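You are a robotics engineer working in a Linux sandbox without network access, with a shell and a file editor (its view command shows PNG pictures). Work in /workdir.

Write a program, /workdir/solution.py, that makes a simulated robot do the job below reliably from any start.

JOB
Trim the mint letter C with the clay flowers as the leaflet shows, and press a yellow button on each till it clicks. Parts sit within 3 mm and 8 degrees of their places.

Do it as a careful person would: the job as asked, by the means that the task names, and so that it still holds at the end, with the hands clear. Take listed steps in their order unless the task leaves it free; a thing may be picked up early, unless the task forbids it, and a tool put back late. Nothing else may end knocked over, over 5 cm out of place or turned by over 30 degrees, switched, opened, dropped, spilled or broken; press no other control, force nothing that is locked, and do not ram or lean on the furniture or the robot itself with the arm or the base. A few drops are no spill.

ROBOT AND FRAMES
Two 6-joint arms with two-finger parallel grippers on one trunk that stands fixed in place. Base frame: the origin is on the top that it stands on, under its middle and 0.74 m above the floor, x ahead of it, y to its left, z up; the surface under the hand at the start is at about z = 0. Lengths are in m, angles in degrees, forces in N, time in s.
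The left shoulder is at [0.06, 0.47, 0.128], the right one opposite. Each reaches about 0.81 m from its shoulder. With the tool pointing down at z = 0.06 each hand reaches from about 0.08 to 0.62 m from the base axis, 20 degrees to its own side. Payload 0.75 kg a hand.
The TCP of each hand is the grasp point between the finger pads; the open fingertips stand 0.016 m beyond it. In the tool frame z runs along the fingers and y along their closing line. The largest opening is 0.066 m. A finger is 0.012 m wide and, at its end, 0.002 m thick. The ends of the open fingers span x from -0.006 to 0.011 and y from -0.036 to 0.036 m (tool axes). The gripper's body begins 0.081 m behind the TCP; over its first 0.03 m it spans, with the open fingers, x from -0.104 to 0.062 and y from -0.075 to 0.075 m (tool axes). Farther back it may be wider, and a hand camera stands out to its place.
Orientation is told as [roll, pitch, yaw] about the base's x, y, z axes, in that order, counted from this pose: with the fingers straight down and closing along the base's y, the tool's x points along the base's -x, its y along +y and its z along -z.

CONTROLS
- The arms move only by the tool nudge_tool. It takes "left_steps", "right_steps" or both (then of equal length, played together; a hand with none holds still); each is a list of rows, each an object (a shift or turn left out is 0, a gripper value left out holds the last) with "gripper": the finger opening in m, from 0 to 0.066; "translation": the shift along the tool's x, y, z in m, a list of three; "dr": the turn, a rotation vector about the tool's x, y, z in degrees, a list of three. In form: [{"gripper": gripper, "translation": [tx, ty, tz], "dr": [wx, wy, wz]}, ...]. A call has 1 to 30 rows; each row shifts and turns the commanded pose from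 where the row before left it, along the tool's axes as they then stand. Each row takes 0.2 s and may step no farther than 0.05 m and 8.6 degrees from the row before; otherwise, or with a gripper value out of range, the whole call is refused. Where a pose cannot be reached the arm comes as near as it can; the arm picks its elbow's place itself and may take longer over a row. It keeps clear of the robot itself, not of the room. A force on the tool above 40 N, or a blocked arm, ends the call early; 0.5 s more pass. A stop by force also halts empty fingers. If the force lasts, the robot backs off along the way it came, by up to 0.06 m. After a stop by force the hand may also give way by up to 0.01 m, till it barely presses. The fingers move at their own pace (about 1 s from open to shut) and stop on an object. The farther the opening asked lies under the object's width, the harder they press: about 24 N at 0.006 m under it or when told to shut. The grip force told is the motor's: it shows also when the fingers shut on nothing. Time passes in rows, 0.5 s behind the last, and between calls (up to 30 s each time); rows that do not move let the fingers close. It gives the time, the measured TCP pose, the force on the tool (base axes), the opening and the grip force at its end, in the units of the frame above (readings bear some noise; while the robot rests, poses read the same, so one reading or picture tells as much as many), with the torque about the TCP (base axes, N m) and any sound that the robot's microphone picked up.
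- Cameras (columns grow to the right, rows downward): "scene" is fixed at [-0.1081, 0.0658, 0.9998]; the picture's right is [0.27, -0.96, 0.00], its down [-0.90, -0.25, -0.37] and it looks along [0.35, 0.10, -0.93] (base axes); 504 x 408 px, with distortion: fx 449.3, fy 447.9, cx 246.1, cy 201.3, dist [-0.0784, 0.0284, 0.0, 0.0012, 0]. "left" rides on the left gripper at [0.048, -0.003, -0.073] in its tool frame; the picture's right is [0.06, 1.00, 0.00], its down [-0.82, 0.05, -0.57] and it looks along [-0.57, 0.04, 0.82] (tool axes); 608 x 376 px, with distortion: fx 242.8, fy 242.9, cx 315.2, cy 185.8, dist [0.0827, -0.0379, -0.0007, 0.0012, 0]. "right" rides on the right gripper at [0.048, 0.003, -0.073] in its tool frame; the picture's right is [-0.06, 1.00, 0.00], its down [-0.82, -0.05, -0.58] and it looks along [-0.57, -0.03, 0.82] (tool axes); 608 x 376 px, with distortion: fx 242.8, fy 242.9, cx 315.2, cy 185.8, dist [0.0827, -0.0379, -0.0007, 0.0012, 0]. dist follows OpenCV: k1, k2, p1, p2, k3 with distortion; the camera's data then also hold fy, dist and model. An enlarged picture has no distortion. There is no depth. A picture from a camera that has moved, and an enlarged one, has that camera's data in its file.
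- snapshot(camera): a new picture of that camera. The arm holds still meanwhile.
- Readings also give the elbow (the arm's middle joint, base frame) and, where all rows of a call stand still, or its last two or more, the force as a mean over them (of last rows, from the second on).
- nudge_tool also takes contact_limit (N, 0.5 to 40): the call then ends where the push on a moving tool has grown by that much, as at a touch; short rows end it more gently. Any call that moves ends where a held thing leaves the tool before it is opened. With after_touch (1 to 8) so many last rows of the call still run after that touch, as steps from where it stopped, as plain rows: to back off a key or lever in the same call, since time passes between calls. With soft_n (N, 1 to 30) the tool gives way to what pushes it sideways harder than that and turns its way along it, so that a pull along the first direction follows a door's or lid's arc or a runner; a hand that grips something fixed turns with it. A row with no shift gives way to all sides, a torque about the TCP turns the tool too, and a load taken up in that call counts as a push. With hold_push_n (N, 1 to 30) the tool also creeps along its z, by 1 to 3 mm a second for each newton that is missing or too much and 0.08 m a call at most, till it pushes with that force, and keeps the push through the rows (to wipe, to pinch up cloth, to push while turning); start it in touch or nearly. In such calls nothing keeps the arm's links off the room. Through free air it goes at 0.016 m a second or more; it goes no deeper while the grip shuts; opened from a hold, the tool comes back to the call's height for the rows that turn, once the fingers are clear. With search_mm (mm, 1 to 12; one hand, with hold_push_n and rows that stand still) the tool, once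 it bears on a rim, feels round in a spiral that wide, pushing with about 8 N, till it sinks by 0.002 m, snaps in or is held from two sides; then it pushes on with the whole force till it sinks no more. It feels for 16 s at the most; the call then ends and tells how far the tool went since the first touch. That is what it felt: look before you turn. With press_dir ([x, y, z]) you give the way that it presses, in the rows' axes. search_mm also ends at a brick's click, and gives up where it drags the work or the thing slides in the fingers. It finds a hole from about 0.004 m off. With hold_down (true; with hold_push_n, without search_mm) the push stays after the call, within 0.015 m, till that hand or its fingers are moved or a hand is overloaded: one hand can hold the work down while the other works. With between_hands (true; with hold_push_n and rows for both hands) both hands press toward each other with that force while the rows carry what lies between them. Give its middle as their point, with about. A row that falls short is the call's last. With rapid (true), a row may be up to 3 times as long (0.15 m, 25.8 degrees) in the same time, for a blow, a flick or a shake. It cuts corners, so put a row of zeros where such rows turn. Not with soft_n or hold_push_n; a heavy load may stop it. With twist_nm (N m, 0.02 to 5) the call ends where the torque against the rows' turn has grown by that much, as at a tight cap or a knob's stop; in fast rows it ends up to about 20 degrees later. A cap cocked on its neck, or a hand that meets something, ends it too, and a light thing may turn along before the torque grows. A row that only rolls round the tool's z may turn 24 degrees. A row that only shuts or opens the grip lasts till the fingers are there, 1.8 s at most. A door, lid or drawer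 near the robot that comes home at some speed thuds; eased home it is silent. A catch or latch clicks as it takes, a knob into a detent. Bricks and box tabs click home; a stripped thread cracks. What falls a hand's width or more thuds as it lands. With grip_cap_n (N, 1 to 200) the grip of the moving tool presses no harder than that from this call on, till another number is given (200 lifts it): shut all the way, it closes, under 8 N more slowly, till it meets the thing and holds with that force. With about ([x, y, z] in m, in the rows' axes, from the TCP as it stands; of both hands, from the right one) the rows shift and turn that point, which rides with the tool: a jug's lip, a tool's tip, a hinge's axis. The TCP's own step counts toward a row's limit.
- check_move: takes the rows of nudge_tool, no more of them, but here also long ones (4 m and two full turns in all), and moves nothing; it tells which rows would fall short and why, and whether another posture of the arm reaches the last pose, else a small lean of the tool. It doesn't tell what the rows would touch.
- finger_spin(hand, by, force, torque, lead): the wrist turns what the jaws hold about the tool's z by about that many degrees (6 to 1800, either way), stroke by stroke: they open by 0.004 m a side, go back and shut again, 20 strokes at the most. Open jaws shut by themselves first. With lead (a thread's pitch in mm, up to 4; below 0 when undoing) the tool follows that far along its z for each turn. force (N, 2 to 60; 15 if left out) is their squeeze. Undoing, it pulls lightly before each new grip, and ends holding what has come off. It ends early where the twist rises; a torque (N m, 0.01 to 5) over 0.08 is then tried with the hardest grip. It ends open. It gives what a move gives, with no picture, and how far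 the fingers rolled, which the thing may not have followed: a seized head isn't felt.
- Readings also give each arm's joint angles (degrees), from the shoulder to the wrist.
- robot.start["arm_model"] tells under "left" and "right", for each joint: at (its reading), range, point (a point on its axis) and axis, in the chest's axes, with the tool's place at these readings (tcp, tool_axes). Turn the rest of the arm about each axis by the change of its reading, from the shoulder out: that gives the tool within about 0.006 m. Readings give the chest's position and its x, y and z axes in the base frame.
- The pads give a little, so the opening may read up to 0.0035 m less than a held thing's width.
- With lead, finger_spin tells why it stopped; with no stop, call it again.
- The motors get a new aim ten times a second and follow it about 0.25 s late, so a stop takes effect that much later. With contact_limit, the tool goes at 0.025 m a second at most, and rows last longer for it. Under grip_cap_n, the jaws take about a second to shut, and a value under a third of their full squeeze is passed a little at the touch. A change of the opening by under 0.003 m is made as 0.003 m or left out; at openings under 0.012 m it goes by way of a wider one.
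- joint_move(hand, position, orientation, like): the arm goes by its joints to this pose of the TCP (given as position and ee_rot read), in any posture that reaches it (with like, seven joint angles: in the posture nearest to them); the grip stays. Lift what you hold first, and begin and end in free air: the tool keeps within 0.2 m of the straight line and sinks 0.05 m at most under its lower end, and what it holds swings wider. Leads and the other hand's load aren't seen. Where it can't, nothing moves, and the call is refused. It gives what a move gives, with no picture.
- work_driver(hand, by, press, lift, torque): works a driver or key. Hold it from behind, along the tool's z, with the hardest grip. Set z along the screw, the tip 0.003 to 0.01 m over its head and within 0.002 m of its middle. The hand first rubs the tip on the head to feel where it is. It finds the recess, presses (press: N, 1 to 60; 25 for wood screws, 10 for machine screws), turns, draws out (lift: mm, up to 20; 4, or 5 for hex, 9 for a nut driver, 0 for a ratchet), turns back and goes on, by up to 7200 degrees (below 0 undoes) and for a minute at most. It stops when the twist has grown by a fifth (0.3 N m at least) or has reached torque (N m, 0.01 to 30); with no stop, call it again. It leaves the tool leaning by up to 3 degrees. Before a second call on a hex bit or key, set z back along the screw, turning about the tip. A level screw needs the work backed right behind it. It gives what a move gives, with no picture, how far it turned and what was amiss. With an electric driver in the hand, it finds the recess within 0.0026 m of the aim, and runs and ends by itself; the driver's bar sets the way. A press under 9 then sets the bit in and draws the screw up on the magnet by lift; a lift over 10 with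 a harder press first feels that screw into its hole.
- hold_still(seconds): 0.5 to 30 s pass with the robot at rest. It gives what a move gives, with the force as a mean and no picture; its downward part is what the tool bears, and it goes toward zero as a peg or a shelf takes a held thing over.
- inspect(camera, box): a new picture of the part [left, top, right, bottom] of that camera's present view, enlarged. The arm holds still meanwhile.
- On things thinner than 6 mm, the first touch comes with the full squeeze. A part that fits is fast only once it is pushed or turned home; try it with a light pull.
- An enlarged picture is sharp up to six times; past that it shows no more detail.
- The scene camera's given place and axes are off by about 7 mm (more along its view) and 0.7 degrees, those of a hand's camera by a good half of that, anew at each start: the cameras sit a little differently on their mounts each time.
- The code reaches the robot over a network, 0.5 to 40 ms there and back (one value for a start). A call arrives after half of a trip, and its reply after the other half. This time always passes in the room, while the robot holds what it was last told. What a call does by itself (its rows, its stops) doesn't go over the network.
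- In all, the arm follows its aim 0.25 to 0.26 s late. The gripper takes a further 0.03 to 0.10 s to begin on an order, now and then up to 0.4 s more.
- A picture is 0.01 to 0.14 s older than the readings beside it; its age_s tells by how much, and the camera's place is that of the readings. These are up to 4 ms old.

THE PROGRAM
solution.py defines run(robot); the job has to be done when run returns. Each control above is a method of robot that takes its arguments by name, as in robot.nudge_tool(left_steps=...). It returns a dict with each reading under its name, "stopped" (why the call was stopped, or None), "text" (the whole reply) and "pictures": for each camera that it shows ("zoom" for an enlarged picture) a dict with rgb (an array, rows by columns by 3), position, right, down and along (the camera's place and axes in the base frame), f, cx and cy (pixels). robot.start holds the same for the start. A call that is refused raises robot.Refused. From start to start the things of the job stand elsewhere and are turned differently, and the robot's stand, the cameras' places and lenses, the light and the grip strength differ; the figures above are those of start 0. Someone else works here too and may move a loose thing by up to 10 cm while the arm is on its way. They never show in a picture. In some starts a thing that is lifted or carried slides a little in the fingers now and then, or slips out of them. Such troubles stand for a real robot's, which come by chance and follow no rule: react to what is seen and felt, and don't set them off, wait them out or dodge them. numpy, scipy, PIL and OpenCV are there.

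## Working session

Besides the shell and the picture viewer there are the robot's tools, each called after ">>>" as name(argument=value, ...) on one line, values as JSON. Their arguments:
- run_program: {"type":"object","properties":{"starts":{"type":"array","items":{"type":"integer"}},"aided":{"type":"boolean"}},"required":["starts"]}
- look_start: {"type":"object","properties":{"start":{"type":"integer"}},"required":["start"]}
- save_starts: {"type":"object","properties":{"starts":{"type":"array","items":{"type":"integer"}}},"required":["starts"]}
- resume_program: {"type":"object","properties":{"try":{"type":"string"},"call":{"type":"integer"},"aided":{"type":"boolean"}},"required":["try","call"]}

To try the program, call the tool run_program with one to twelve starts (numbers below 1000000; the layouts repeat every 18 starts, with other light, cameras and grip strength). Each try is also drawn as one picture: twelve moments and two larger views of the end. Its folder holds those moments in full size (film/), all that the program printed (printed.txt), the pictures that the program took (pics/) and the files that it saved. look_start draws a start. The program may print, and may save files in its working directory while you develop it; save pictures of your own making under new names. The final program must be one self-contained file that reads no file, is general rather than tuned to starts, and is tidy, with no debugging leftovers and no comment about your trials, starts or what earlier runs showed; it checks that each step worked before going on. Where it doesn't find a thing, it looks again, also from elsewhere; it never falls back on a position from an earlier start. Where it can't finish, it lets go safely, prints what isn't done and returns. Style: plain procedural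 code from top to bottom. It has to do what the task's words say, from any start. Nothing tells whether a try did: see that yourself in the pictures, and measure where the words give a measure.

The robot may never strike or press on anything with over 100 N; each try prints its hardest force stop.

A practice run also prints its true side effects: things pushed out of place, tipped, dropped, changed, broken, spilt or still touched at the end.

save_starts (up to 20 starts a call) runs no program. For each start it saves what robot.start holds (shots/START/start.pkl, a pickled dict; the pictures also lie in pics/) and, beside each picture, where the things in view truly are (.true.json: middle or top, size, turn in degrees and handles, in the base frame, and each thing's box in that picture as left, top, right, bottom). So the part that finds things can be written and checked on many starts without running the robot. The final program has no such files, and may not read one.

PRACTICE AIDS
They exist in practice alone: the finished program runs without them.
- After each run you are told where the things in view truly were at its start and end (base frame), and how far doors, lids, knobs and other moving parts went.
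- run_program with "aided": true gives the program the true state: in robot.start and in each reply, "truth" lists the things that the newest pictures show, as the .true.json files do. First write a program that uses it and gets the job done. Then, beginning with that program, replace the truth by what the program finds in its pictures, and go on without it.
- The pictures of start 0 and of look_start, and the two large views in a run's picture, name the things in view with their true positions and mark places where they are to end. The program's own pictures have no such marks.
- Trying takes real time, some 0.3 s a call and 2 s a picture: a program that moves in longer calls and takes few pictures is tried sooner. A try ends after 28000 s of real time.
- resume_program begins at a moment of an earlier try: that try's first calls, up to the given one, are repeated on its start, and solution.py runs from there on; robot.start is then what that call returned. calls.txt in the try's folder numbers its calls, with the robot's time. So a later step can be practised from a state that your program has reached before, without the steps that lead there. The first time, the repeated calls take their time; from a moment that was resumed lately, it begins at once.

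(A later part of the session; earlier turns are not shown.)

```bash
cd /workdir; wc -l src/*.py; cat build.sh; cat src/a_geo.py src/b_see.py
```

```text
  167 src/a_geo.py
  130 src/b_see.py
  188 src/c_arm.py
  283 src/d_find.py
  231 src/e_plan.py
  197 src/f_act.py
  120 src/g_run.py
   46 src/z_log.py
 1362 total
#!/bin/bash
# usage: build.sh [run_dir call]
cd /workdir
if [ -n "$1" ]; then R="RESUME=('$1',$2)"; else R="RESUME=()"; fi
(cat src/*.py; echo "$R"; cat tail.py) > solution.py; python3 -m pyflakes solution.py 2>/dev/null | head; python3 -c "import ast;ast.parse(open('/workdir/solution.py').read())"
"""Trims the mint letter C with the clay flowers as the leaflet shows and presses a button onto each.

Things are located by fitting their outlines to the hand cameras' pictures. Every fit also corrects a model of
the arms' joint errors, and the last millimetres of each move are steered by sight. Lengths are in m and angles
in radians. A hand's pose is that of the point between its fingertips.
"""
import cv2
import numpy as np
from scipy.ndimage import gaussian_filter1d
from scipy.spatial.transform import Rotation

# The leaflet's design, in the order of its steps: peg (counted from the C's upper end), size and colour.
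# Every flower has a petal pointing the way that the C opens.
DESIGN = [(4, "large", "pink"), (2, "large", "purple"), (0, "large", "white"),
          (5, "small", "purple"), (3, "small", "white"), (1, "small", "pink")]
BUTTONS = [(peg, "button", "yellow") for peg in range(6)]

WIDTH = {"large": 0.049, "small": 0.034, "button": 0.016}
FLOWER_HEIGHT = 0.009
BUTTON_HEIGHT = 0.0127
LETTER_HEIGHT, LETTER_BEVEL = 0.032, 0.0012
PEG_HEIGHT = 0.016
STROKE = 0.026
LEAFLET_WIDTH, LEAFLET_DEPTH, LEAFLET_HEIGHT, LEAFLET_LEAN = 0.42, 0.193, 0.265, np.radians(27)

HANDS = ("left", "right")
OPEN = 0.066
TRAVEL_HEIGHT = 0.07
UP = np.array([0.0, 0.0, 1.0])
POINTING_DOWN = np.diag([-1.0, 1.0, -1.0])
inv = np.linalg.inv
norm = np.linalg.norm


# ---- Geometry ----

def turn(vector):
    return cv2.Rodrigues(np.asarray(vector, float))[0]


def turn_of(matrix):
    return Rotation.from_matrix(matrix).as_rotvec()


def frame(rotation=None, origin=(0, 0, 0)):
    pose = np.eye(4)
    pose[:3, :3] = np.eye(3) if rotation is None else rotation
    pose[:3, 3] = origin
    return pose


def upright(origin, yaw=0.0):
    return frame(turn(UP * yaw), origin)


def yaw_of(pose):
    return np.arctan2(pose[1, 0], pose[0, 0])


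def tilt_of(pose):
    return np.arccos(np.clip(pose[2, 2], -1, 1))


def raised(pose, by):
    return frame(None, UP * by) @ pose


def nudge(shift):
    """The change of pose given by three lengths and a rotation vector."""
    return frame(turn(shift[3:]), shift[:3])


def spread_of(lengths, degrees):
    """The covariance of such a change."""
    return np.diag(np.r_[np.broadcast_to(lengths, 3), np.radians(np.broadcast_to(degrees, 3))] ** 2)


def apply(pose, points):
    return np.asarray(points) @ pose[:3, :3].T + pose[:3, 3]


def squared_up(axes):
    u, _, v = np.linalg.svd(np.array(axes, float).T)
    return u @ v


def wrap(angle, period=2 * np.pi):
    return (angle + period / 2) % period - period / 2


def pose_error(goal, pose):
    return np.r_[goal[:3, 3] - pose[:3, 3], turn_of(goal[:3, :3] @ pose[:3, :3].T)]


# ---- Shapes: edge curves that run anticlockwise round a thing ----

def arc(radius, height, angles):
    return np.c_[radius * np.cos(angles), radius * np.sin(angles), np.full(len(angles), height)]


def circle(radius, height, count):
    return arc(radius, height, np.arange(count) * 2 * np.pi / count)


def shape_of(curves, rounding=0.0, bevel=0.0, convex=False):
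    """With rounding, a curve is the middle line of a round edge of that radius; with bevel, a bevel's lower crease."""
    tangents = np.vstack([np.gradient(curve, axis=0) for curve in curves])
    tangents /= norm(tangents, axis=1)[:, None]
    return {"points": np.vstack(curves), "tangents": tangents, "convex": convex,
            "bevel": bevel * (UP - np.cross(tangents, UP)),
            "rounding": np.repeat(np.broadcast_to(rounding, len(curves)), [len(curve) for curve in curves])}


def letter_spine(count):
    """Evenly spaced points on the middle line of the C's top face. It opens toward +x."""
    angles = np.radians(np.linspace(48, 312, 2000))
    line = arc(1, 0, angles) * [0.054, 0.072, 0] + [0.0089, 0, 0]
    length = np.r_[0, np.cumsum(norm(np.diff(line, axis=0), axis=1))]
    return np.array([np.interp(np.linspace(0, length[-1], count), length, column) for column in line.T]).T


def letter_shape():
    spine = letter_spine(90)
    outward = (spine - [0.0089, 0, 0]) / np.array([0.054, 0.072, 1]) ** 2
    outward /= norm(outward, axis=1)[:, None]
    ends = []
    for centre, side in ((spine[-1], outward[-1]), (spine[0], -outward[0])):
        angles = np.arctan2(side[1], side[0]) + np.linspace(0.15, np.pi - 0.15, 26)
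        sixteen_sided = STROKE * np.cos(np.pi / 16) / np.cos(wrap(angles - np.pi / 16, np.pi / 8))
        ends.append(centre + arc(sixteen_sided, 0, angles))
    curves = [spine + STROKE * outward, ends[0], (spine - STROKE * outward)[::-2], ends[1]]
    return shape_of([curve - LETTER_BEVEL * UP for curve in curves], bevel=LETTER_BEVEL)


def flower_shape(radius, tip_radius):
    rounding = 0.0038
    tip = arc(tip_radius - rounding, FLOWER_HEIGHT / 2, np.radians(np.linspace(-54, 54, 7))) + [radius - tip_radius, 0, 0]
    petals = [tip @ turn(UP * k * np.pi / 6).T for k in range(12)]
    return shape_of(petals + [circle(0.0034, FLOWER_HEIGHT, 12)[::-1]], [rounding] * 12 + [0])


def body_of(kind):
    """Points that span a part."""
    heights = (0, BUTTON_HEIGHT - 0.002) if kind == "button" else (0.003, 0.006)
    return np.vstack([circle(WIDTH[kind] / 2 + 0.0005, height, 16) for height in heights])


def finger_corners(opening, side):
    """The line round a fingertip as its camera sees it: down the outer edge, along the end, up the inner edge."""
    corners = np.array([[0.0096, 0.0133, -0.025], [0.0051, 0.0011, 0], [0.0051, -0.0001, 0],
                        [-0.0051, -0.0001, 0.0002], [-0.0107, 0.0014, -0.015]])
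    return (corners + [0, opening / 2, 0]) * [1, side, 1]


def finger_shape(opening):
    curves = []
    for side in (1, -1):
        corners = finger_corners(opening, side)
        curves += [np.linspace(corners[k], corners[k + 1], 12)[1:-1][::side] for k in (0, 2, 3)]
    return shape_of(curves)


SPINE = letter_spine(41)
PEGS = letter_spine(6)
SHAPES = {"letter": letter_shape(), "large": flower_shape(0.0251, 0.0051), "small": flower_shape(0.0176, 0.004),
          "button": shape_of([circle(0.0079, 0, 48), circle(0.0079, 0.0092, 48), circle(0.0058, BUTTON_HEIGHT, 48)],
                             convex=True)}


# ---- Pictures ----

# For each colour: log(red / green) and log(blue / green), and the mix of channels that sets it off best.
COLOURS = {"white": ((0.05, -0.03), (1, -1, 1)), "mint": ((-0.30, -0.20), (0, 1, 0)),
           "pink": ((0.40, 0.12), (2, -2, 0)), "purple": ((0.28, 0.44), (0, -1.5, 1.5)),
           "yellow": ((0.15, -0.85), (0.5, 0.5, -1))}


def view_of(picture):
    rgb = picture["rgb"].astype(np.float32)
    glare = rgb.max(2) > 248
    tint = np.log((rgb[..., [0, 2]] + 4) / (rgb[..., [1]] + 4)) * np.where(glare, 1.8, 1)[..., None]
    nearest = np.argmin([((tint - own) ** 2).sum(2) for own, _ in COLOURS.values()], 0)
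    return {"rgb": rgb, "colour": np.where(rgb.max(2) > 45, nearest, -1), "glare": glare,
            "clear": np.ones(rgb.shape[:2], np.uint8),
            "focus": np.array([picture["f"], picture.get("fy", picture["f"])]),
            "centre": np.array([picture["cx"], picture["cy"]]), "dist": picture.get("dist", [0] * 5),
            "camera": frame(squared_up([picture["right"], picture["down"], picture["along"]]), picture["position"])}


def shows(view, *colours):
    return np.isin(view["colour"], [list(COLOURS).index(colour) for colour in colours])


def project(view, points):
    """The pixels of points given in the camera's frame."""
    flat = points[..., :2] / np.maximum(points[..., 2:], 1e-3)
    square = np.minimum((flat ** 2).sum(-1, keepdims=True), 2.5)
    k1, k2, p1, p2, k3 = view["dist"]
    flat = flat * (1 + square * (k1 + square * (k2 + square * k3)) + 2 * (np.clip(flat, -2, 2) @ [p2, p1])[..., None])
    return np.clip((flat + square * [p2, p1]) * view["focus"] + view["centre"], -9e3, 9e3)


def sample(image, pixels):
    return cv2.remap(image, pixels.astype(np.float32), None, cv2.INTER_LINEAR)


def sample_mask(mask, pixels):
    return cv2.remap(mask.astype(np.uint8), pixels.astype(np.float32), None, cv2.INTER_NEAREST) > 0


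def hiding(view, *bodies):
    """The view without what lies behind these convex bodies, given as points in the camera's frame."""
    clear = view["clear"].copy()
    for points in bodies:
        hull = cv2.convexHull(np.round(project(view, points)).astype(np.int32))
        cv2.fillConvexPoly(clear, hull, 0)
        cv2.polylines(clear, [hull], True, 0, 4)
    return dict(view, clear=clear)


def outline(view, shape, pose):
    """A shape's visible edge points: their pixels, their outward normals and how far a nudge moves them outward."""
    tangents = shape["tangents"]
    bulge = np.cross(tangents, inv(pose)[:3, 3] - shape["points"])
    points = shape["points"] + bulge * (shape["rounding"] / norm(bulge, axis=1))[:, None]
    points += shape["bevel"] * ((shape["bevel"] * bulge).sum(1) > 0)[:, None]
    if shape["convex"]:
        hull = cv2.convexHull(project(view, apply(pose, points)).astype(np.float32), returnPoints=False)[:, 0]
        points, tangents = points[hull], tangents[hull]
    pixels = project(view, apply(pose, points))
    slopes = np.stack([project(view, apply(pose, points + 1e-5 * axis)) - pixels for axis in np.eye(3)], 2) / 1e-5
    normals = np.einsum("nij,nj->ni", slopes, tangents) @ [[0, 1], [-1, 0]]
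    normals /= norm(normals, axis=1)[:, None] + 1e-9
    if shape["convex"]:
        normals *= np.sign(((pixels - pixels.mean(0)) * normals).sum(1))[:, None]
    pull = np.einsum("ni,nij->nj", normals, slopes)
    clear = sample_mask(view["clear"], np.stack([pixels - 3 * normals, pixels + 3 * normals])).all(0)
    return pixels[clear], normals[clear], np.hstack([pull, np.cross(points, pull)])[clear]


def edge_layers(view, colour):
    """The image whose fall marks an edge of this colour, and the pixels that may lie inside and outside it."""
    clear = view["clear"] > 0
    if colour == "dark":
        return -3 * view["rgb"].max(2), view["rgb"].max(2) < 90, clear
    inside, outside = shows(view, colour), clear
    if colour == "mint":
        outside = shows(view, "mint", "white") | (view["colour"] < 0)
    elif colour == "yellow":
        deep_yellow = cv2.blur(view["rgb"] @ np.float32([0, 0.42, -1]), (3, 3)) > 2.3
        outside = cv2.erode(deep_yellow.astype(np.uint8), np.ones((5, 5))) == 0
    else:
        inside |= view["glare"]
    return view["rgb"] @ np.float32(COLOURS[colour][1]), inside & clear, outside & clear


def edge_offsets(layers, pixels, normals, reach):
    """How far along each normal the picture's edge lies, within reach; NaN where there is none."""
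    steps = np.arange(-reach.max() - 4, reach.max() + 4, 0.5)
    lines = pixels[:, None] + steps[:, None] * normals[:, None]
    contrast, inside, outside = layers
    fall = -gaussian_filter1d(sample(contrast, lines), 1.8, axis=1, order=1)
    fits = np.roll(sample_mask(inside, lines), 4, 1) & np.roll(sample_mask(outside, lines), -4, 1)
    peak = fits & (fall > 2) & (fall >= np.roll(fall, 1, 1)) & (fall > np.roll(fall, -1, 1))
    score = np.where(peak & (np.abs(steps) <= reach[:, None]), fall / (1 + (steps / reach[:, None]) ** 2), 0)
    best, row = np.clip(score.argmax(1), 1, len(steps) - 2), np.arange(len(pixels))
    before, at, after = (fall[row, best + k] for k in (-1, 0, 1))
    offsets = steps[best] + 0.25 * (before - after) / np.minimum(before - 2 * at + after, -1e-6)
    return np.where(score.max(1) > 0, offsets, np.nan)


def fit(view, shape, colour, guess, spread, reach, starts=(np.zeros(6),)):
    """Fits a shape's pose in the camera's frame to the edges within reach, from each of the nudges in starts.

    The guess has the covariance spread. The result tells what share of the visible outline agrees.
    """
    layers, results = edge_layers(view, colour), []
    for shift in starts:
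        left, agreeing = spread, np.zeros(1, bool)
        for distance in reach * 0.65 ** np.arange(9):
            pixels, normals, pull = outline(view, shape, guess @ nudge(shift))
            if len(pixels) < 12:
                agreeing = np.zeros(1, bool)
                break
            per_mm = norm(pull[:, :3], axis=1) / 1000
            span = np.clip(distance * 1000 * per_mm, 1.5 + 0.5 * per_mm, 60)
            offsets = edge_offsets(layers, pixels, normals, span)
            agreeing, found = np.abs(offsets) < 0.6 + 0.3 * per_mm, np.isfinite(offsets)
            wanted = np.nan_to_num(offsets) + pull @ shift
            for _ in range(4):
                weight = found / (1 + ((wanted - pull @ shift) / (0.3 * span)) ** 2)
                weight *= min(1, 30 / max(found.sum(), 1)) / (0.2 ** 2 + (0.06 * per_mm) ** 2)
                left = inv(inv(spread) + pull.T @ (pull * weight[:, None]))
                shift = left @ (pull.T @ (weight * wanted))
        results.append({"pose": guess @ nudge(shift), "shift": shift, "spread": left,
                        "count": agreeing.sum(), "share": agreeing.mean()})
    return max(results, key=lambda result: result["share"] * result["count"])
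```

```bash
cd /workdir; cat src/c_arm.py src/e_plan.py
```

```text
# ---- Arms ----

JOINTS = [0, 1, 3, 4, 5, 6]
FINGERTIPS = frame(None, (0.004, 0, 0.014))
STIFFNESS = np.array([np.inf, 300, 400, np.inf, np.inf, np.inf])


def new_arm(robot, hand, faults):
    """faults holds the estimated errors of the six joint readings and the sag of shoulder and elbow."""
    start = robot.start
    model = start["arm_model"][hand]
    chest = frame(squared_up(start["chest axes"]), start["chest position"])
    axes = np.array(model["axis"])[JOINTS] @ chest[:3, :3].T
    arm = {"robot": robot, "hand": hand, "faults": faults, "zero": np.radians(model["at"])[JOINTS],
           "axes": axes / norm(axes, axis=1)[:, None], "points": apply(chest, np.array(model["point"])[JOINTS]),
           "tool": chest @ frame(squared_up(model["tool_axes"]), model["tcp"]) @ FINGERTIPS,
           "lag": np.zeros((2, 6)), "aim": None, "held": None, "clicked": False, "calibrated": False}
    arm["shoulder"] = arm["points"][1]
    take_readings(arm, start)
    arm["mount"] = inv(arm["read pose"]) @ view_of(start["pictures"][hand])["camera"]
    return arm


def forward(arm, joints, faults=None):
    """The hand's pose and Jacobian at these joint readings: as it is read or, with faults, as it truly is."""
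    angles = joints - arm["zero"]
    if faults is not None:
        angles = angles + faults[:6]
        angles[1:3] += faults[6:] * np.sin([joints[1] + 0.2, joints[1] + joints[2]])
    pose, axes, points = np.eye(4), [], []
    for axis, point, angle in zip(arm["axes"], arm["points"], angles):
        axes.append(pose[:3, :3] @ axis)
        points.append(apply(pose, point))
        rotation = turn(axis * angle)
        pose = pose @ frame(rotation, point - rotation @ point)
    pose = pose @ arm["tool"]
    return pose, np.hstack([np.cross(axes, pose[:3, 3] - points), axes]).T


def inverse(arm, goal, joints, faults=None):
    for _ in range(30):
        pose, jacobian = forward(arm, joints, faults)
        error = pose_error(goal, pose)
        if norm(error) < 2e-5:
            break
        step = np.linalg.solve(jacobian.T @ jacobian + 1e-6 * np.eye(6), jacobian.T @ error)
        joints = joints + step / max(1, np.abs(step).max() / 0.3)
    return joints


def hand_of(arm):
    return forward(arm, arm["joints"], arm["faults"])[0]


def take_readings(arm, reply):
    hand = arm["hand"]
    rotation = Rotation.from_euler("xyz", reply[hand + "_ee_rot"], degrees=True).as_matrix()
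    arm["read pose"] = frame(rotation @ POINTING_DOWN, reply[hand + "_position"]) @ FINGERTIPS
    arm["joints"] = inverse(arm, arm["read pose"], np.radians(reply[hand + "_joint angles"])[JOINTS])
    arm["opening"], arm["gripping"] = reply[hand + "_gripper_width"], reply[hand + "_grip_force"] > 6
    arm["clicked"] |= any(sound in (reply.get("heard") or "") for sound in ("snap", "click"))


def command(arm, rows):
    reply = arm["robot"].nudge_tool(**{arm["hand"] + "_steps": rows})
    take_readings(arm, reply)
    if reply["stopped"]:
        arm["aim"] = arm["read pose"] if "now the measured" in reply["stopped"] else None
        raise RuntimeError(f"the {arm['hand']} arm was stopped: {reply['stopped']}")


def reset_aim(arm):
    """Commands the pose that the arm has, so that the commanded pose is known."""
    aim = forward(arm, arm["joints"] + usual_lag(arm, arm["joints"]).mean(0))[0]
    tool = aim @ inv(FINGERTIPS)
    orientation = Rotation.from_matrix(tool[:3, :3] @ POINTING_DOWN).as_euler("xyz", degrees=True)
    take_readings(arm, arm["robot"].joint_move(hand=arm["hand"], position=tool[:3, 3].tolist(),
                                               orientation=orientation.tolist(),
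                                               like=np.insert(np.degrees(arm["joints"]), 2, 0).tolist()))
    arm["aim"] = aim


def usual_lag(arm, joints):
    """How far each joint's aim has to lead it, for falling and for rising angles."""
    reach = norm((forward(arm, joints)[0][:3, 3] - arm["shoulder"])[:2])
    return np.radians([[-0.1, -0.6 - 3.5 * reach, -0.6, -0.1, -0.2, -0.15],
                       [0.13, 0.15 - 0.9 * reach, -0.05, 0.07, 0.2, 0.2]])


def send(arm, aims, grip=None):
    """Takes the commanded pose through these poses."""
    rows = []
    for aim in aims:
        step = FINGERTIPS @ inv(arm["aim"]) @ aim @ inv(FINGERTIPS)
        parts = int(max(norm(step[:3, 3]) / 0.048, norm(turn_of(step[:3, :3])) / 0.148)) + 1
        part = turn_of(step[:3, :3]) / parts
        rows += [{"translation": (turn(-k * part) @ step[:3, 3] / parts).tolist(), "dr": np.degrees(part).tolist()}
                 for k in range(parts)]
        arm["aim"] = aim
    if grip is not None and not arm["held"]:
        rows[0]["gripper"] = float(min(grip, OPEN))
    for first in range(0, len(rows), 30):
        command(arm, rows[first:first + 30])


def follow(arm, path, grip=None, free=True):
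    """Takes the joints through these readings, each led by its lag in the way that it turns.

    A joint at rest is aimed at the middle of its dead band, where it doesn't creep. Free moves teach the lag.
    """
    if arm["aim"] is None:
        reset_aim(arm)
    aims, last = [], arm["joints"]
    way, moved = np.zeros(6, int), np.zeros(6, bool)
    for joints in path:
        turning = np.abs(joints - last) > np.radians(0.02)
        way, last = np.where(turning, joints > last, way), np.where(turning, joints, last)
        moved |= turning
        lag = usual_lag(arm, joints) + arm["lag"]
        aims.append(forward(arm, joints + np.where(moved, lag[way, range(6)], lag.mean(0)))[0])
    send(arm, aims + aims[-1:] * 2 * int(moved.any()) + [forward(arm, path[-1] + lag.mean(0))[0]], grip)
    short = np.where(moved & free, path[-1] - arm["joints"], 0).clip(-0.01, 0.01)
    arm["lag"][way, range(6)] += 0.7 * short
    arm["lag"][1 - way, range(6)] += 0.2 * short
    if free and np.abs(path[-1] - arm["joints"]).max() > 0.05:
        arm["aim"] = None
    dbg('short', arm['hand'], len(path), np.degrees(path[-1] - arm["joints"]), np.round(ROBOT.last[arm['hand'] + '_force']), ROBOT.last.get('heard', ''))


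def posture_of(arm, pose):
    """A hand pose as bearing and distance from the shoulder, height, wrist roll and two leans."""
    offset = pose[:2, 3] - arm["shoulder"][:2]
    bearing = np.arctan2(offset[1], offset[0])
    yaw, pitch, roll = Rotation.from_matrix(pose[:3, :3] @ POINTING_DOWN).as_euler("ZYX")
    return np.array([bearing, norm(offset), pose[2, 3], wrap(yaw - bearing), pitch, roll])


def pose_of(arm, posture):
    bearing, distance, height, twist, pitch, roll = posture
    rotation = Rotation.from_euler("ZYX", [bearing + twist, pitch, roll]).as_matrix() @ POINTING_DOWN
    return frame(rotation, arc(distance, height, [bearing])[0] + arm["shoulder"] * [1, 1, 0])


def go(arm, goal, grip=None, pace=0.035):
    """Moves the hand to a pose, easing in and out, at most pace a row."""
    start = posture_of(arm, hand_of(arm))
    change = posture_of(arm, goal) - start
    size = max(norm(change[:3] * [start[1], 1, 1]) / pace, norm([change[0] + change[3], *change[4:]]) / 0.13,
               abs(change[3]) / 0.15, 1e-3)
    count = int(np.ceil(size + 2 * min(1, size ** 0.5)))
    ramp = np.minimum(np.minimum(np.arange(count) + 1, 0.5 * (count - np.arange(count)) ** 1.5), 2.5)
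    path = [arm["joints"]]
    for share in np.cumsum(ramp) / ramp.sum():
        path.append(inverse(arm, pose_of(arm, start + share * change), path[-1], arm["faults"]))
    follow(arm, path[1:], grip)


def swing_of(arm):
    """How the fingertips move for each unit that they rise when the shoulder alone turns."""
    way = forward(arm, arm["joints"], arm["faults"])[1][:3, 1]
    return way / way[2]


def steer(arm, shift, slack=0.0005, free=True):
    """Shifts the fingertips a little. The wrist turns only in jerks and is left alone, like a joint with little to do.

    The height may be off by slack.
    """
    jacobian = forward(arm, arm["joints"], arm["faults"])[1][:3]
    change = np.r_[np.linalg.solve(jacobian[:, :3], shift), 0, 0, 0]
    change[np.abs(change) * norm(jacobian[:2], axis=0) < [0.0003, np.inf, 0.0005, 0, 0, 0]] = 0
    rise = shift[2] - jacobian[2] @ change
    change[1] = rise / jacobian[2, 1] if abs(rise) > slack else 0
    dbg('steer', shift * 1e3, np.degrees(change[:3]))
    shares = np.linspace(0, 1, 3 + int(abs(shift[2]) / 0.004))[1:]
    follow(arm, [arm["joints"] + share * change for share in shares], free=free)


def push_down(arm, force):
    """Winds shoulder and elbow up so that the fingertips push down about this much harder."""
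    change = -force * forward(arm, arm["joints"])[1][2] / STIFFNESS
    follow(arm, [arm["joints"] + share * change for share in (0.4, 0.7, 1, 1)], free=False)


def set_grip(arm, opening):
    command(arm, [{"gripper": float(min(opening, OPEN))}])


# ---- Planning ----

LEANS = np.radians([0, -8, 8, -16, 16, -24, 24, -32, 32])
SHARE = np.linspace(0, 1, 9)[:, None]


def hand_points(opening):
    """Points all over the fingers, the camera and the gripper's body."""
    fingers = [[x, side * (opening / 2 + y), -up] for up in (0, 0.01, 0.02, 0.03, 0.045, 0.06, 0.08)
               for x in (-0.005 - 0.37 * up, 0, 0.005 + 0.18 * up) for y in (0, 0.001 + 0.5 * up) for side in (1, -1)]
    camera = [[x, y, z] for x, z in ((0.061, -0.075), (0.076, -0.094)) for y in (-0.022, 0, 0.022)]
    body = [[x, y, z] for x in np.linspace(-0.108, 0.06, 7) for y in np.linspace(-0.075, 0.075, 7)
            for z in (-0.095, -0.13, -0.19)]
    return np.array(fingers + camera + body)


def beside_post(points, centre, radius, top):
    return np.maximum(norm(points[:, :2] - centre, axis=1) - radius, points[:, 2] - top)


def tall_gap(job, points):
    """How far points keep from the leaflet, the robot's mast and its shoulders."""
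    pole = np.outer(np.maximum(points[:, 2] - 0.09, 0), [-0.34, 0])
    gaps = [beside_post(points, [-0.004, 0], 0.05, 0.05), beside_post(points, [0, 0], 0.032, 0.105),
            beside_post(points, pole, 0.018, 1)]
    gaps += [beside_post(points, arm["shoulder"][:2], 0.065, 0.2) for arm in job["arms"].values()]
    if job["leaflet"] is not None:
        x, y, z = apply(inv(job["leaflet"]), points).T
        front = z * np.sin(LEAFLET_LEAN) - x * np.cos(LEAFLET_LEAN)
        gaps.append(np.max([front, np.abs(y) - LEAFLET_WIDTH / 2, x - LEAFLET_DEPTH, z - LEAFLET_HEIGHT], 0))
    return np.min(gaps)


def low_gap(job, points, place):
    """How far points keep from the letter and from the loose parts other than the one at this place."""
    local = apply(inv(letter_of(job["state"])), points[points[:, 2] < 0.1])
    gaps = [beside_post(local, peg[:2], 0.009, 0.024).min() for peg in PEGS]
    if place[2] < LETTER_HEIGHT / 2:
        gaps.append(np.maximum(beside_letter(local), local[:, 2] - 0.005).min())
    gaps += [beside_post(points, part["place"][:2], WIDTH[part["kind"]] / 2, part["place"][2] + 0.012).min()
             for part in job["loose"] if 0.02 < norm(part["place"] - place) < 0.12]
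    return min(gaps)


def strain(arm, hand):
    """How awkward a hand pose is for the arm."""
    wrist = hand[:3, 3] - 0.214 * hand[:3, 2] - arm["shoulder"]
    bearing, _, _, twist = np.abs(posture_of(arm, hand)[:4])
    return (max(0, (norm(wrist) - 0.47) / 0.04) ** 2 + 100 * (norm(wrist) > 0.585)
            + max(0, (0.18 - norm(wrist[:2])) / 0.03) ** 2 + 0.05 * twist + 100 * (twist > 2.8 or bearing > 2.1))


def grip_of(kind, lean):
    """The hand's pose in a part's frame. On a flower each finger comes between two petals."""
    height = (0.0022 if kind == "button" else 0.0014) + 0.0045 * abs(np.sin(lean))
    return frame(turn(UP * np.pi / 12) @ turn([0, lean, 0]) @ POINTING_DOWN, UP * height)


def best_turn(job, arm, kind, place, grip, on_peg):
    """Of the poses that look the same for a part at this place, the best for this grip: its cost, and the pose."""
    count = 24 if kind == "button" else 12
    body, options = hand_points(WIDTH[kind] + 0.012), []
    for k in range(count):
        part = place @ upright([0, 0, 0], 2 * np.pi * k / count)
        hand = part @ grip
        cost = strain(arm, hand)
        if cost < 100:
            points = apply(hand, body)
            cost += np.exp(min(5, (0.022 - tall_gap(job, points)) / 0.006))
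            if on_peg:
                inward = job["state"][16:18] - place[:2, 3]
                cost += 1.5 * (1 - hand[:2, 0] @ inward / norm(inward) / norm(hand[:2, 0]))
            else:
                cost += np.exp(min(5, (0.01 - low_gap(job, points, place[:3, 3])) / 0.004))
        options.append((cost, part))
    return min(options, key=lambda option: option[0])


def best_carry(job, arm, kind, source, target, on_peg):
    """The cost of carrying a part from one place to another, and the best lean for it that has not yet failed."""
    options = []
    for lean in LEANS:
        grip = grip_of(kind, lean)
        cost = ((lean - 0.06) / 0.33) ** 2 + best_turn(job, arm, kind, source, grip, False)[0]
        cost += sum(1.5 * np.exp(-((lean - tried) / 0.15) ** 2) for _, hand, tried in job["tried"] if hand == arm["hand"])
        if cost < min([100] + [option[0] for option in options]):
            options.append((cost + best_turn(job, arm, kind, target, grip, on_peg)[0], lean))
    return min(options, default=(np.inf, 0.0))


def free_spot(job, part):
    """A clear place on the table that both arms reach well."""
    spots = np.array([[x, y, 0] for x in np.arange(0.1, 0.36, 0.01) for y in np.arange(-0.12, 0.121, 0.01)])
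    others = np.array([other["place"] for other in job["loose"] if other is not part] + [[0, 0, 0]])
    room = np.minimum(norm(spots[:, None] - others, axis=2).min(1) - 0.025,
                      beside_letter(apply(inv(letter_of(job["state"])), spots)))
    room = np.minimum(room, [tall_gap(job, spot[None] + 0.1 * UP) - 0.07 for spot in spots])
    far = np.max([norm((spots - arm["shoulder"])[:, :2], axis=1) for arm in job["arms"].values()], 0)
    return upright(spots[np.argmin(np.exp((0.06 - room) / 0.01) + (np.maximum(far - 0.5, 0) / 0.04) ** 2)])


def plan_carry(job, part, seat):
    """The arm and lean that take a part to its seat, or else to a spot from which the other arm can."""
    source, kind, options = upright(part["place"]), part["kind"], []
    for arm in job["arms"].values():
        cost, lean = best_carry(job, arm, kind, source, seat, True)
        options.append((cost, arm, lean, None))
    if min(option[0] for option in options) > 6:
        spot = free_spot(job, part)
        onward = min(best_carry(job, arm, kind, spot, seat, True)[0] for arm in job["arms"].values())
        for arm in job["arms"].values():
            cost, lean = best_carry(job, arm, kind, source, spot, False)
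            options.append((cost + onward + 2, arm, lean, spot))
    cost, arm, lean, spot = min(options, key=lambda option: option[0])
    if cost > 150:
        raise RuntimeError(f"no arm reaches the {part['colour']} part and its peg")
    return arm, lean, spot


def travel(job, arm, goal, grip=None):
    """Takes the hand over the low things and round the tall ones to a pose. The other arm is parked first."""
    for other in job["arms"].values():
        if other is not arm and job["working"] is other:
            park(job, other)
    job["working"] = arm
    start, end = posture_of(arm, hand_of(arm)), posture_of(arm, goal)
    lifted, over = start.copy(), end.copy()
    lifted[2], over[2] = max(start[2], TRAVEL_HEIGHT), max(end[2], TRAVEL_HEIGHT)
    drawn_in = [np.r_[posture[0], min(posture[1], 0.26), posture[2:]] for posture in (lifted, over)]
    level = [np.r_[posture[:3], other[3:]] for posture, other in ((lifted, over), (over, lifted))]
    body = hand_points(max(arm["opening"], grip or 0))

    def gap_along(route):
        postures = np.vstack([a + SHARE * (b - a) for a, b in zip(route, route[1:])])
        return tall_gap(job, np.vstack([apply(pose_of(arm, posture), body) for posture in postures]))

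    routes = [[lifted, *between, over] for between in ([], level[:1], level[1:], drawn_in[:1], drawn_in[1:], drawn_in)]
    enough = min(0.03, gap_along([lifted, lifted]), gap_along([over, over])) - 0.003
    route = next((route for route in routes if gap_along(route) > enough), None) or max(routes, key=gap_along)
    if start[2] < TRAVEL_HEIGHT - 0.01:
        go(arm, pose_of(arm, lifted))
    for posture in route[1:]:
        go(arm, pose_of(arm, posture), grip)
    if end[2] < over[2]:
        go(arm, goal)


def park(job, arm):
    job["working"] = None
    travel(job, arm, pose_of(arm, [0, 0.22, 0.2, 0, 0, 0]))
    job["working"] = None


# ---- Looking round ----

# Bearing (inward) and distance from the shoulder of the points from which an arm looks over the table.
LOOKOUTS = [(0.95, 0.35), (0.4, 0.34), (1.3, 0.33), (0.75, 0.48)]


def sweep(job, arm, bearing, distance, height=0.22):
    """Turns the camera all round above a point, and halts for each picture."""
    twists = np.radians([-150, -90, -30, 30, 90, 150])
    for twist in twists if posture_of(arm, hand_of(arm))[3] < 0 else twists[::-1]:
        goal = pose_of(arm, [bearing, distance, height, twist, 0, 0])
        if tall_gap(job, apply(goal, hand_points(OPEN))) > 0.02:
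            travel(job, arm, goal, OPEN)
            yield


def study_letter(job, arm):
    """Looks at the letter from two sides, as near as the arm gets with ease."""
    bearing, distance = posture_of(arm, letter_of(job["state"]) @ frame(POINTING_DOWN))[:2]
    seen = False
    for twist, back in ((-0.5, 0.04), (0.5, 0.1)):
        goal = pose_of(arm, [bearing, min(distance - back, 0.5), 0.15, twist, 0, 0])
        if tall_gap(job, apply(goal, hand_points(OPEN))) > 0.02:
            travel(job, arm, goal, OPEN)
            view = look(arm)
            seen |= (job["letter seen"] and track_letter(job, view)) or find_letter(job, view)
    return seen


def survey(job):
    """Calibrates the cameras and arms and finds the letter, the leaflet and the loose parts."""
    arms = sorted(job["arms"].values(), key=lambda arm: abs(hand_of(arm)[1, 3]))
    job["working"], views = arms[1], []
    for bearing, distance in LOOKOUTS:
        for arm in arms:
            own = [look(arm) for _ in sweep(job, arm, -bearing * np.sign(arm["shoulder"][1]), distance)]
            if not arm["calibrated"]:
                calibrate_mount(arm, own)
            views += [without_fingers(view) for view in own]
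        for view in sorted(views, key=lambda view: -view["clear"][shows(view, "mint")].sum(dtype=int)):
            if not job["letter seen"]:
                find_letter(job, view)
        find_leaflet(job, views)
        if job["letter seen"] and job["leaflet"] is not None and all(arm["calibrated"] for arm in arms):
            break
    else:
        raise RuntimeError("the letter, the leaflet or the fingertips could not be made out")
    for arm in arms[::-1]:
        study_letter(job, arm)
    for view in views:
        track_letter(job, view)
    find_leaflet(job, views)
    for view in views:
        note_parts(job, spot_parts(job, view))


def nearest_arm(job, place):
    return min(job["arms"].values(), key=lambda arm: norm((arm["shoulder"] - place)[:2]))


def search(job, place, found):
    """Looks for the letter and the loose parts, first round a place and then all over the table, till found()."""
    arm = job["working"] or nearest_arm(job, place)
    bearing, distance = posture_of(arm, frame(POINTING_DOWN, place))[:2]
    lookouts = [(arm, bearing, np.clip(distance, 0.22, 0.48), 0.16)]
    if not arm["held"]:
        lookouts += [(each, -bearing * np.sign(each["shoulder"][1]), distance, 0.22)
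                     for bearing, distance in LOOKOUTS for each in job["arms"].values()]
    for arm, *lookout in lookouts:
        for _ in sweep(job, arm, *lookout):
            if not job["letter seen"]:
                find_letter(job, look(arm))
            look_round(job, arm, hand_of(arm)[:3, 3], 0.2)
            if found():
                return True
    return False
```

```bash
cd /workdir; cat src/d_find.py
```

```text
# ---- Locating things ----

CELL = 0.002
MAP_ORIGIN = np.array([-0.11, -0.6])
MAP = np.dstack(np.meshgrid(MAP_ORIGIN[0] + CELL * np.arange(435), MAP_ORIGIN[1] + CELL * np.arange(600)))
FAULT_DOUBT = np.radians([0.7, 1, 1, 2, 2.5, 3, 0.8, 0.8])
FAULT_DRIFT = np.radians([0.03, 0.04, 0.05, 0.12, 0.12, 0.15, 0, 0])
PETAL_STARTS = [np.radians([0, 0, 0, 0, 0, yaw]) for yaw in (0, -10, 10)]


def new_job(robot):
    """The state holds each arm's faults and the letter's x, y and yaw; doubt is its covariance."""
    state = np.zeros(19)
    return {"robot": robot, "state": state, "doubt": np.diag(np.r_[FAULT_DOUBT, FAULT_DOUBT, 1, 1, 1] ** 2),
            "arms": {hand: new_arm(robot, hand, state[8 * k:8 * k + 8]) for k, hand in enumerate(HANDS)},
            "last joints": None, "letter seen": False, "leaflet": None, "working": None, "loose": [], "placed": set(),
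            "tried": []}


def letter_of(state):
    return upright([*state[16:18], LETTER_HEIGHT], state[18])


def seat_of(letter, kind, peg):
    """The pose in which a part is to end on its peg."""
    return letter @ upright(PEGS[peg] + UP * (FLOWER_HEIGHT if kind == "button" else 0))


def loosen_letter(job, length, degrees):
    job["doubt"][16:, 16:] += np.diag([length, length, np.radians(degrees)]) ** 2


def look(arm, around=None, size=0.0):
    """A picture from the hand's camera, with the fingers masked; enlarged if a point in its frame is given."""
    if around is None:
        picture = arm["robot"].snapshot(camera=arm["hand"])["pictures"][arm["hand"]]
    else:
        lens = view_of(arm["robot"].start["pictures"][arm["hand"]])
        half = size / 2 * lens["focus"][0] / around[2]
        middle = np.clip(project(lens, around), half, np.array(lens["clear"].shape[::-1]) - half)
        box = np.r_[middle - half, middle + half].astype(int).tolist()
        picture = arm["robot"].inspect(camera=arm["hand"], box=box)["pictures"]["zoom"]
    view = without_fingers(dict(view_of(picture), arm=arm, joints=arm["joints"], opening=arm["opening"]))
    if around is None and arm["held"]:
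        return hiding(view, apply(arm["held"]["pose"], body_of(arm["held"]["kind"])))
    return view


def close_look(arm, place, size=0.07):
    """An enlarged picture of a part that lies about at this place."""
    return look(arm, apply(inv(hand_of(arm) @ arm["mount"]), place + 0.005 * UP), size)


def without_fingers(view):
    bodies = []
    for side in (1, -1):
        outer, tip, near, far, inner = finger_corners(view["opening"], side)
        outer, inner, aside = tip + 2.1 * (outer - tip), far + 4.7 * (inner - far), np.array([0, 0.12 * side, 0])
        bodies += [[tip, near, far, inner, outer], [outer, inner, inner + aside, outer + aside]]
    view = dict(view, clear=np.ones_like(view["clear"]))
    return hiding(view, *[apply(inv(view["arm"]["mount"]), body) for body in bodies])


def camera_of(view, state=None):
    """Where the camera truly stood."""
    arm = view["arm"]
    faults = arm["faults"] if state is None else state[8 * HANDS.index(arm["hand"]):][:8]
    return forward(arm, view["joints"], faults)[0] @ arm["mount"]


def calibrate_mount(arm, views):
    """Finds how the camera sits on the hand from the fingertips, which stay dark in all the views."""
    view = dict(views[0], rgb=np.percentile([v["rgb"] for v in views], 70, axis=0).astype(np.float32),
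                clear=np.ones_like(views[0]["clear"]))
    starts = [np.array([x, 0, z, 0, 0, 0]) for x in (-0.004, 0.004) for z in (-0.005, 0.005)]
    guess = inv(view["camera"]) @ forward(arm, view["joints"])[0]
    found = fit(view, finger_shape(view["opening"]), "dark", guess, spread_of(0.005, 0.2), 0.006, starts)
    if found["share"] > 0.8:
        arm["mount"], arm["calibrated"] = inv(found["pose"]), True


def observe(job, view, kind, colour, place_of, slack, reach, starts=(np.zeros(6),), least=25):
    """Fits a thing expected at place_of(state) and corrects the state by it, as in a Kalman filter.

    Returns the thing's pose, or None if the picture doesn't show it there.
    """
    state, first = job["state"], 8 * HANDS.index(view["arm"]["hand"])
    guess = inv(camera_of(view)) @ place_of(state)
    slopes = np.zeros((6, len(state)))
    for k in [*range(first, first + 8), 16, 17, 18]:
        changed = state + 1e-4 * np.eye(len(state))[k]
        slopes[:, k] = pose_error(inv(camera_of(view, changed) @ guess) @ place_of(changed), np.eye(4)) / 1e-4
    doubt = job["doubt"].copy()
    if view["joints"] is not job["last joints"]:
        doubt[first:first + 8, first:first + 8] += np.diag(FAULT_DRIFT ** 2)
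    spread = slopes @ doubt @ slopes.T + slack
    found = fit(view, SHAPES[kind], colour, guess, spread, reach, starts)
    dbg('fit', kind, round(found['share'], 2), found['count'], round(found["shift"] @ inv(spread) @ found["shift"], 1))
    if found["share"] < 0.6 or found["count"] < least or found["shift"] @ inv(spread) @ found["shift"] > 40:
        return None
    gain = doubt @ slopes.T @ inv(spread)
    state += gain @ found["shift"]
    job["doubt"], job["last joints"] = doubt - gain @ (spread - found["spread"]) @ gain.T, view["joints"]
    return camera_of(view) @ found["pose"]


def overhead(view, height):
    """For each cell of the map, its pixel in the view and whether the view shows it."""
    points = apply(inv(camera_of(view)), np.dstack([MAP, np.full(MAP.shape[:2], height)]))
    pixels = project(view, points).astype(np.float32)
    return pixels, sample_mask(view["clear"], pixels) & (points[..., 2] > 0.02)


def best_match(image, template_at, yaws):
    """The score, place and yaw at which a template, a function of points in its own frame, suits the map best."""
    best = (-np.inf, None, None)
    for yaw in yaws:
        template = template_at(yaw).astype(np.float32)
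        half = len(template) // 2
        padded = cv2.copyMakeBorder(image.astype(np.float32), half, half, half, half, cv2.BORDER_CONSTANT)
        _, score, _, cell = cv2.minMaxLoc(cv2.matchTemplate(padded, template, cv2.TM_CCORR))
        if score > best[0]:
            best = (score, MAP_ORIGIN + CELL * np.array(cell), yaw)
    return best


def template_points(size, yaw):
    line = CELL * np.arange(-int(size / 2 / CELL), int(size / 2 / CELL) + 1)
    return np.dstack(np.meshgrid(line, line)) @ turn(UP * yaw)[:2, :2]


def beside_letter(points):
    """How far points in the letter's frame lie outside its outline."""
    return norm(points[..., None, :2] - SPINE[:, :2], axis=-1).min(-1) - STROKE


def without_placed(job, view, steps):
    letter = inv(camera_of(view)) @ letter_of(job["state"])
    return hiding(view, *[apply(seat_of(letter, kind, peg), body_of(kind)) for peg, kind, _ in steps])


def track_letter(job, view, least=25):
    """Corrects the state by the letter's outline and by the flowers on it. Returns whether the view shows either."""
    seen = [observe(job, without_placed(job, view, job["placed"]), "letter", "mint", letter_of,
                    spread_of(0.0001, 0.1), 0.008, least=least)]
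    view = without_placed(job, view, job["placed"] & set(BUTTONS))
    for peg, kind, colour in sorted(job["placed"] & set(DESIGN)):
        seen.append(observe(job, view, kind, colour, lambda state: seat_of(letter_of(state), kind, peg),
                            spread_of([0.0005, 0.0005, 0.001], [3, 3, 4]), 0.003, least=45))
    return any(pose is not None for pose in seen)


def find_letter(job, view):
    """Searches a whole view for the letter. Returns whether it is found."""
    pixels, seen = overhead(view, LETTER_HEIGHT)
    mint = sample_mask(shows(view, "mint"), pixels) & seen
    table = sample_mask(shows(view, "white") | (view["colour"] < 0), pixels) & seen
    paper = table & (sample(view["rgb"][..., 1].copy(), pixels) > 170)
    if mint.sum() * CELL ** 2 < 0.003:
        return False

    def template_at(yaw):
        gap = beside_letter(template_points(0.24, yaw))
        return np.where(gap < 0, 1, np.where(gap < 0.012, -0.5, 0))

    _, place, yaw = best_match(mint * 1.0 - table - paper * 0.5, template_at, np.radians(np.arange(0, 360, 6)))
    kept = job["state"].copy(), job["doubt"].copy()
    job["state"][16:] = *place, yaw
    loosen_letter(job, 0.1, 30)
    found = track_letter(job, view, 70 - 4 * len(job["placed"] & set(DESIGN)))
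    if not found:
        job["state"][:], job["doubt"] = kept
    job["letter seen"] |= found
    return found


def find_leaflet(job, views):
    """Finds the middle of the bright sheet's lower edge, with x pointing behind it."""
    total, count = 0, 1e-6
    for view in views:
        pixels, seen = overhead(view, 0.002)
        paper = shows(view, "white") & (view["rgb"][..., 1] > 1.5 * np.median(view["rgb"][..., 1][view["clear"] > 0]))
        total, count = total + np.where(sample_mask(paper, pixels), 1, -1) * seen, count + seen

    def template_at(yaw):
        x, y = np.abs(template_points(0.5, yaw) - [0.012, 0]).transpose(2, 0, 1)
        sheet = (x < 0.012) & (y < LEAFLET_WIDTH / 2)
        before = (template_points(0.5, yaw)[..., 0] < 0.008) & (x < 0.036) & (y < LEAFLET_WIDTH / 2 + 0.03) & ~sheet
        return sheet / sheet.sum() - before / before.sum()

    score, place, yaw = best_match(total / count, template_at, np.radians(np.arange(-45, 46, 1.5)))
    if score > 0.7:
        job["leaflet"] = upright([*place, 0], yaw)
    return score


def leaflet_shadow(job, eye):
    """The part of the map that the leaflet hides from a point."""
    back = LEAFLET_HEIGHT * np.tan(LEAFLET_LEAN)
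    corners = apply(job["leaflet"], [[x, side * (LEAFLET_WIDTH / 2 + 0.008), z] for side in (1, -1)
                                     for x, z in ((-0.004, 0), (back, LEAFLET_HEIGHT), (LEAFLET_DEPTH, 0))])
    shadow = eye[:2] + (corners - eye)[:, :2] * eye[2] / np.maximum(eye[2] - corners[:, 2:], 0.005)
    hull = cv2.convexHull(np.round((shadow - MAP_ORIGIN) / CELL).astype(np.int32))
    return cv2.fillConvexPoly(np.zeros(MAP.shape[:2], np.uint8), hull, 1) > 0


def spot_parts(job, view):
    """The blobs in a view that look like loose flowers or buttons."""
    pixels, seen = overhead(view, 0.005)
    eye = camera_of(view)[:3, 3]
    seen &= ~leaflet_shadow(job, eye) & (norm(MAP - eye[:2], axis=2) < 2.2 * eye[2])
    if not seen.any():
        return []
    light = sample(view["rgb"][..., 2].copy(), pixels)
    ground = cv2.medianBlur(np.where(seen, light, np.median(light[seen])).astype(np.uint8), 51) * 1.0
    border = cv2.dilate((~seen).astype(np.uint8), np.ones((3, 3))) > 0
    letter, parts = letter_of(job["state"]), []
    for colour in ("white", "pink", "purple", "yellow"):
        mask = sample_mask(shows(view, colour), pixels) & seen
        if colour == "white":
            mask &= light > np.minimum(1.45 * ground, 0.5 * ground + 120) + 5
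        mask = cv2.morphologyEx(mask.astype(np.uint8), cv2.MORPH_OPEN, np.ones((2, 2)), anchor=(0, 0))
        for contour in cv2.findContours(mask, cv2.RETR_EXTERNAL, cv2.CHAIN_APPROX_NONE)[0]:
            if len(contour) < 14:
                continue
            hull = cv2.convexHull(contour)
            cell, axes, _ = cv2.minAreaRect(hull)
            width, length = CELL * (np.sort(axes) + 0.7)
            place, height = MAP_ORIGIN + CELL * np.array(cell), 0.0
            on_top = eye + (np.r_[place, 0.005] - eye) * (eye[2] - LETTER_HEIGHT - 0.005) / (eye[2] - 0.005)
            in_letter = apply(inv(letter), on_top)
            if beside_letter(in_letter) < 0:
                place, height, width = on_top[:2], LETTER_HEIGHT, width * (eye[2] - on_top[2]) / (eye[2] - 0.005)
            kind = "button" if colour == "yellow" else "large" if width > 0.0415 else "small"
            if any(own == colour and norm((in_letter - PEGS[peg])[:2]) < 0.02 for peg, _, own in job["placed"]):
                continue
            filled = cv2.fillConvexPoly(np.zeros_like(mask), hull, 1) > 0
            misfit = abs(np.log(width / WIDTH[kind])) + 1 - mask[filled].mean()
            cut = border[contour[:, 0, 1], contour[:, 0, 0]].mean() > 0.05
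            if misfit < 0.45 and length < (2.4 if kind == "button" else 1.5) * WIDTH[kind]:
                parts.append({"kind": kind, "colour": colour, "place": np.r_[place, height],
                              "doubt": misfit + 0.3 * cut + norm(place - eye[:2]) / 2 + eye[2] / 2})
    return parts


def parts_like(parts, kind, colour):
    return [part for part in parts if (part["kind"], part["colour"]) == (kind, colour)]


def note_parts(job, parts):
    """Adds spotted parts to those known; of two sightings of one part the surer one stays."""
    for part in parts:
        same = [known for known in job["loose"] if known["colour"] == part["colour"]
                and norm((known["place"] - part["place"])[:2]) < 0.015 + WIDTH[part["kind"]] / 2]
        if not same:
            job["loose"].append(part)
        elif part["doubt"] < same[0]["doubt"]:
            same[0].update(part)


def look_round(job, arm, place, within):
    """Notes anew the loose parts in view, and checks those near a place in enlarged pictures, which show colours better."""
    view = look(arm)
    track_letter(job, view)
    camera = camera_of(view)

    def plainly_seen(part):
        rim = project(view, apply(inv(camera), part["place"] + circle(0.03, 0.005, 12)))
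        return norm((part["place"] - camera[:3, 3])[:2]) < camera[2, 3] and sample_mask(view["clear"], rim[None]).all()

    job["loose"] = [part for part in job["loose"] if not plainly_seen(part)]
    checked = []
    for part in spot_parts(job, view):
        if norm((part["place"] - place)[:2]) < within:
            checked += [closer for closer in spot_parts(job, close_look(arm, part["place"], 0.09))
                        if norm((closer["place"] - part["place"])[:2]) < 0.02]
        else:
            note_parts(job, [part])
    note_parts(job, checked)
    dbg('round', [(p['kind'], p['colour'], np.round(p['place'] * 1e3).tolist()) for p in checked])
    return checked
```

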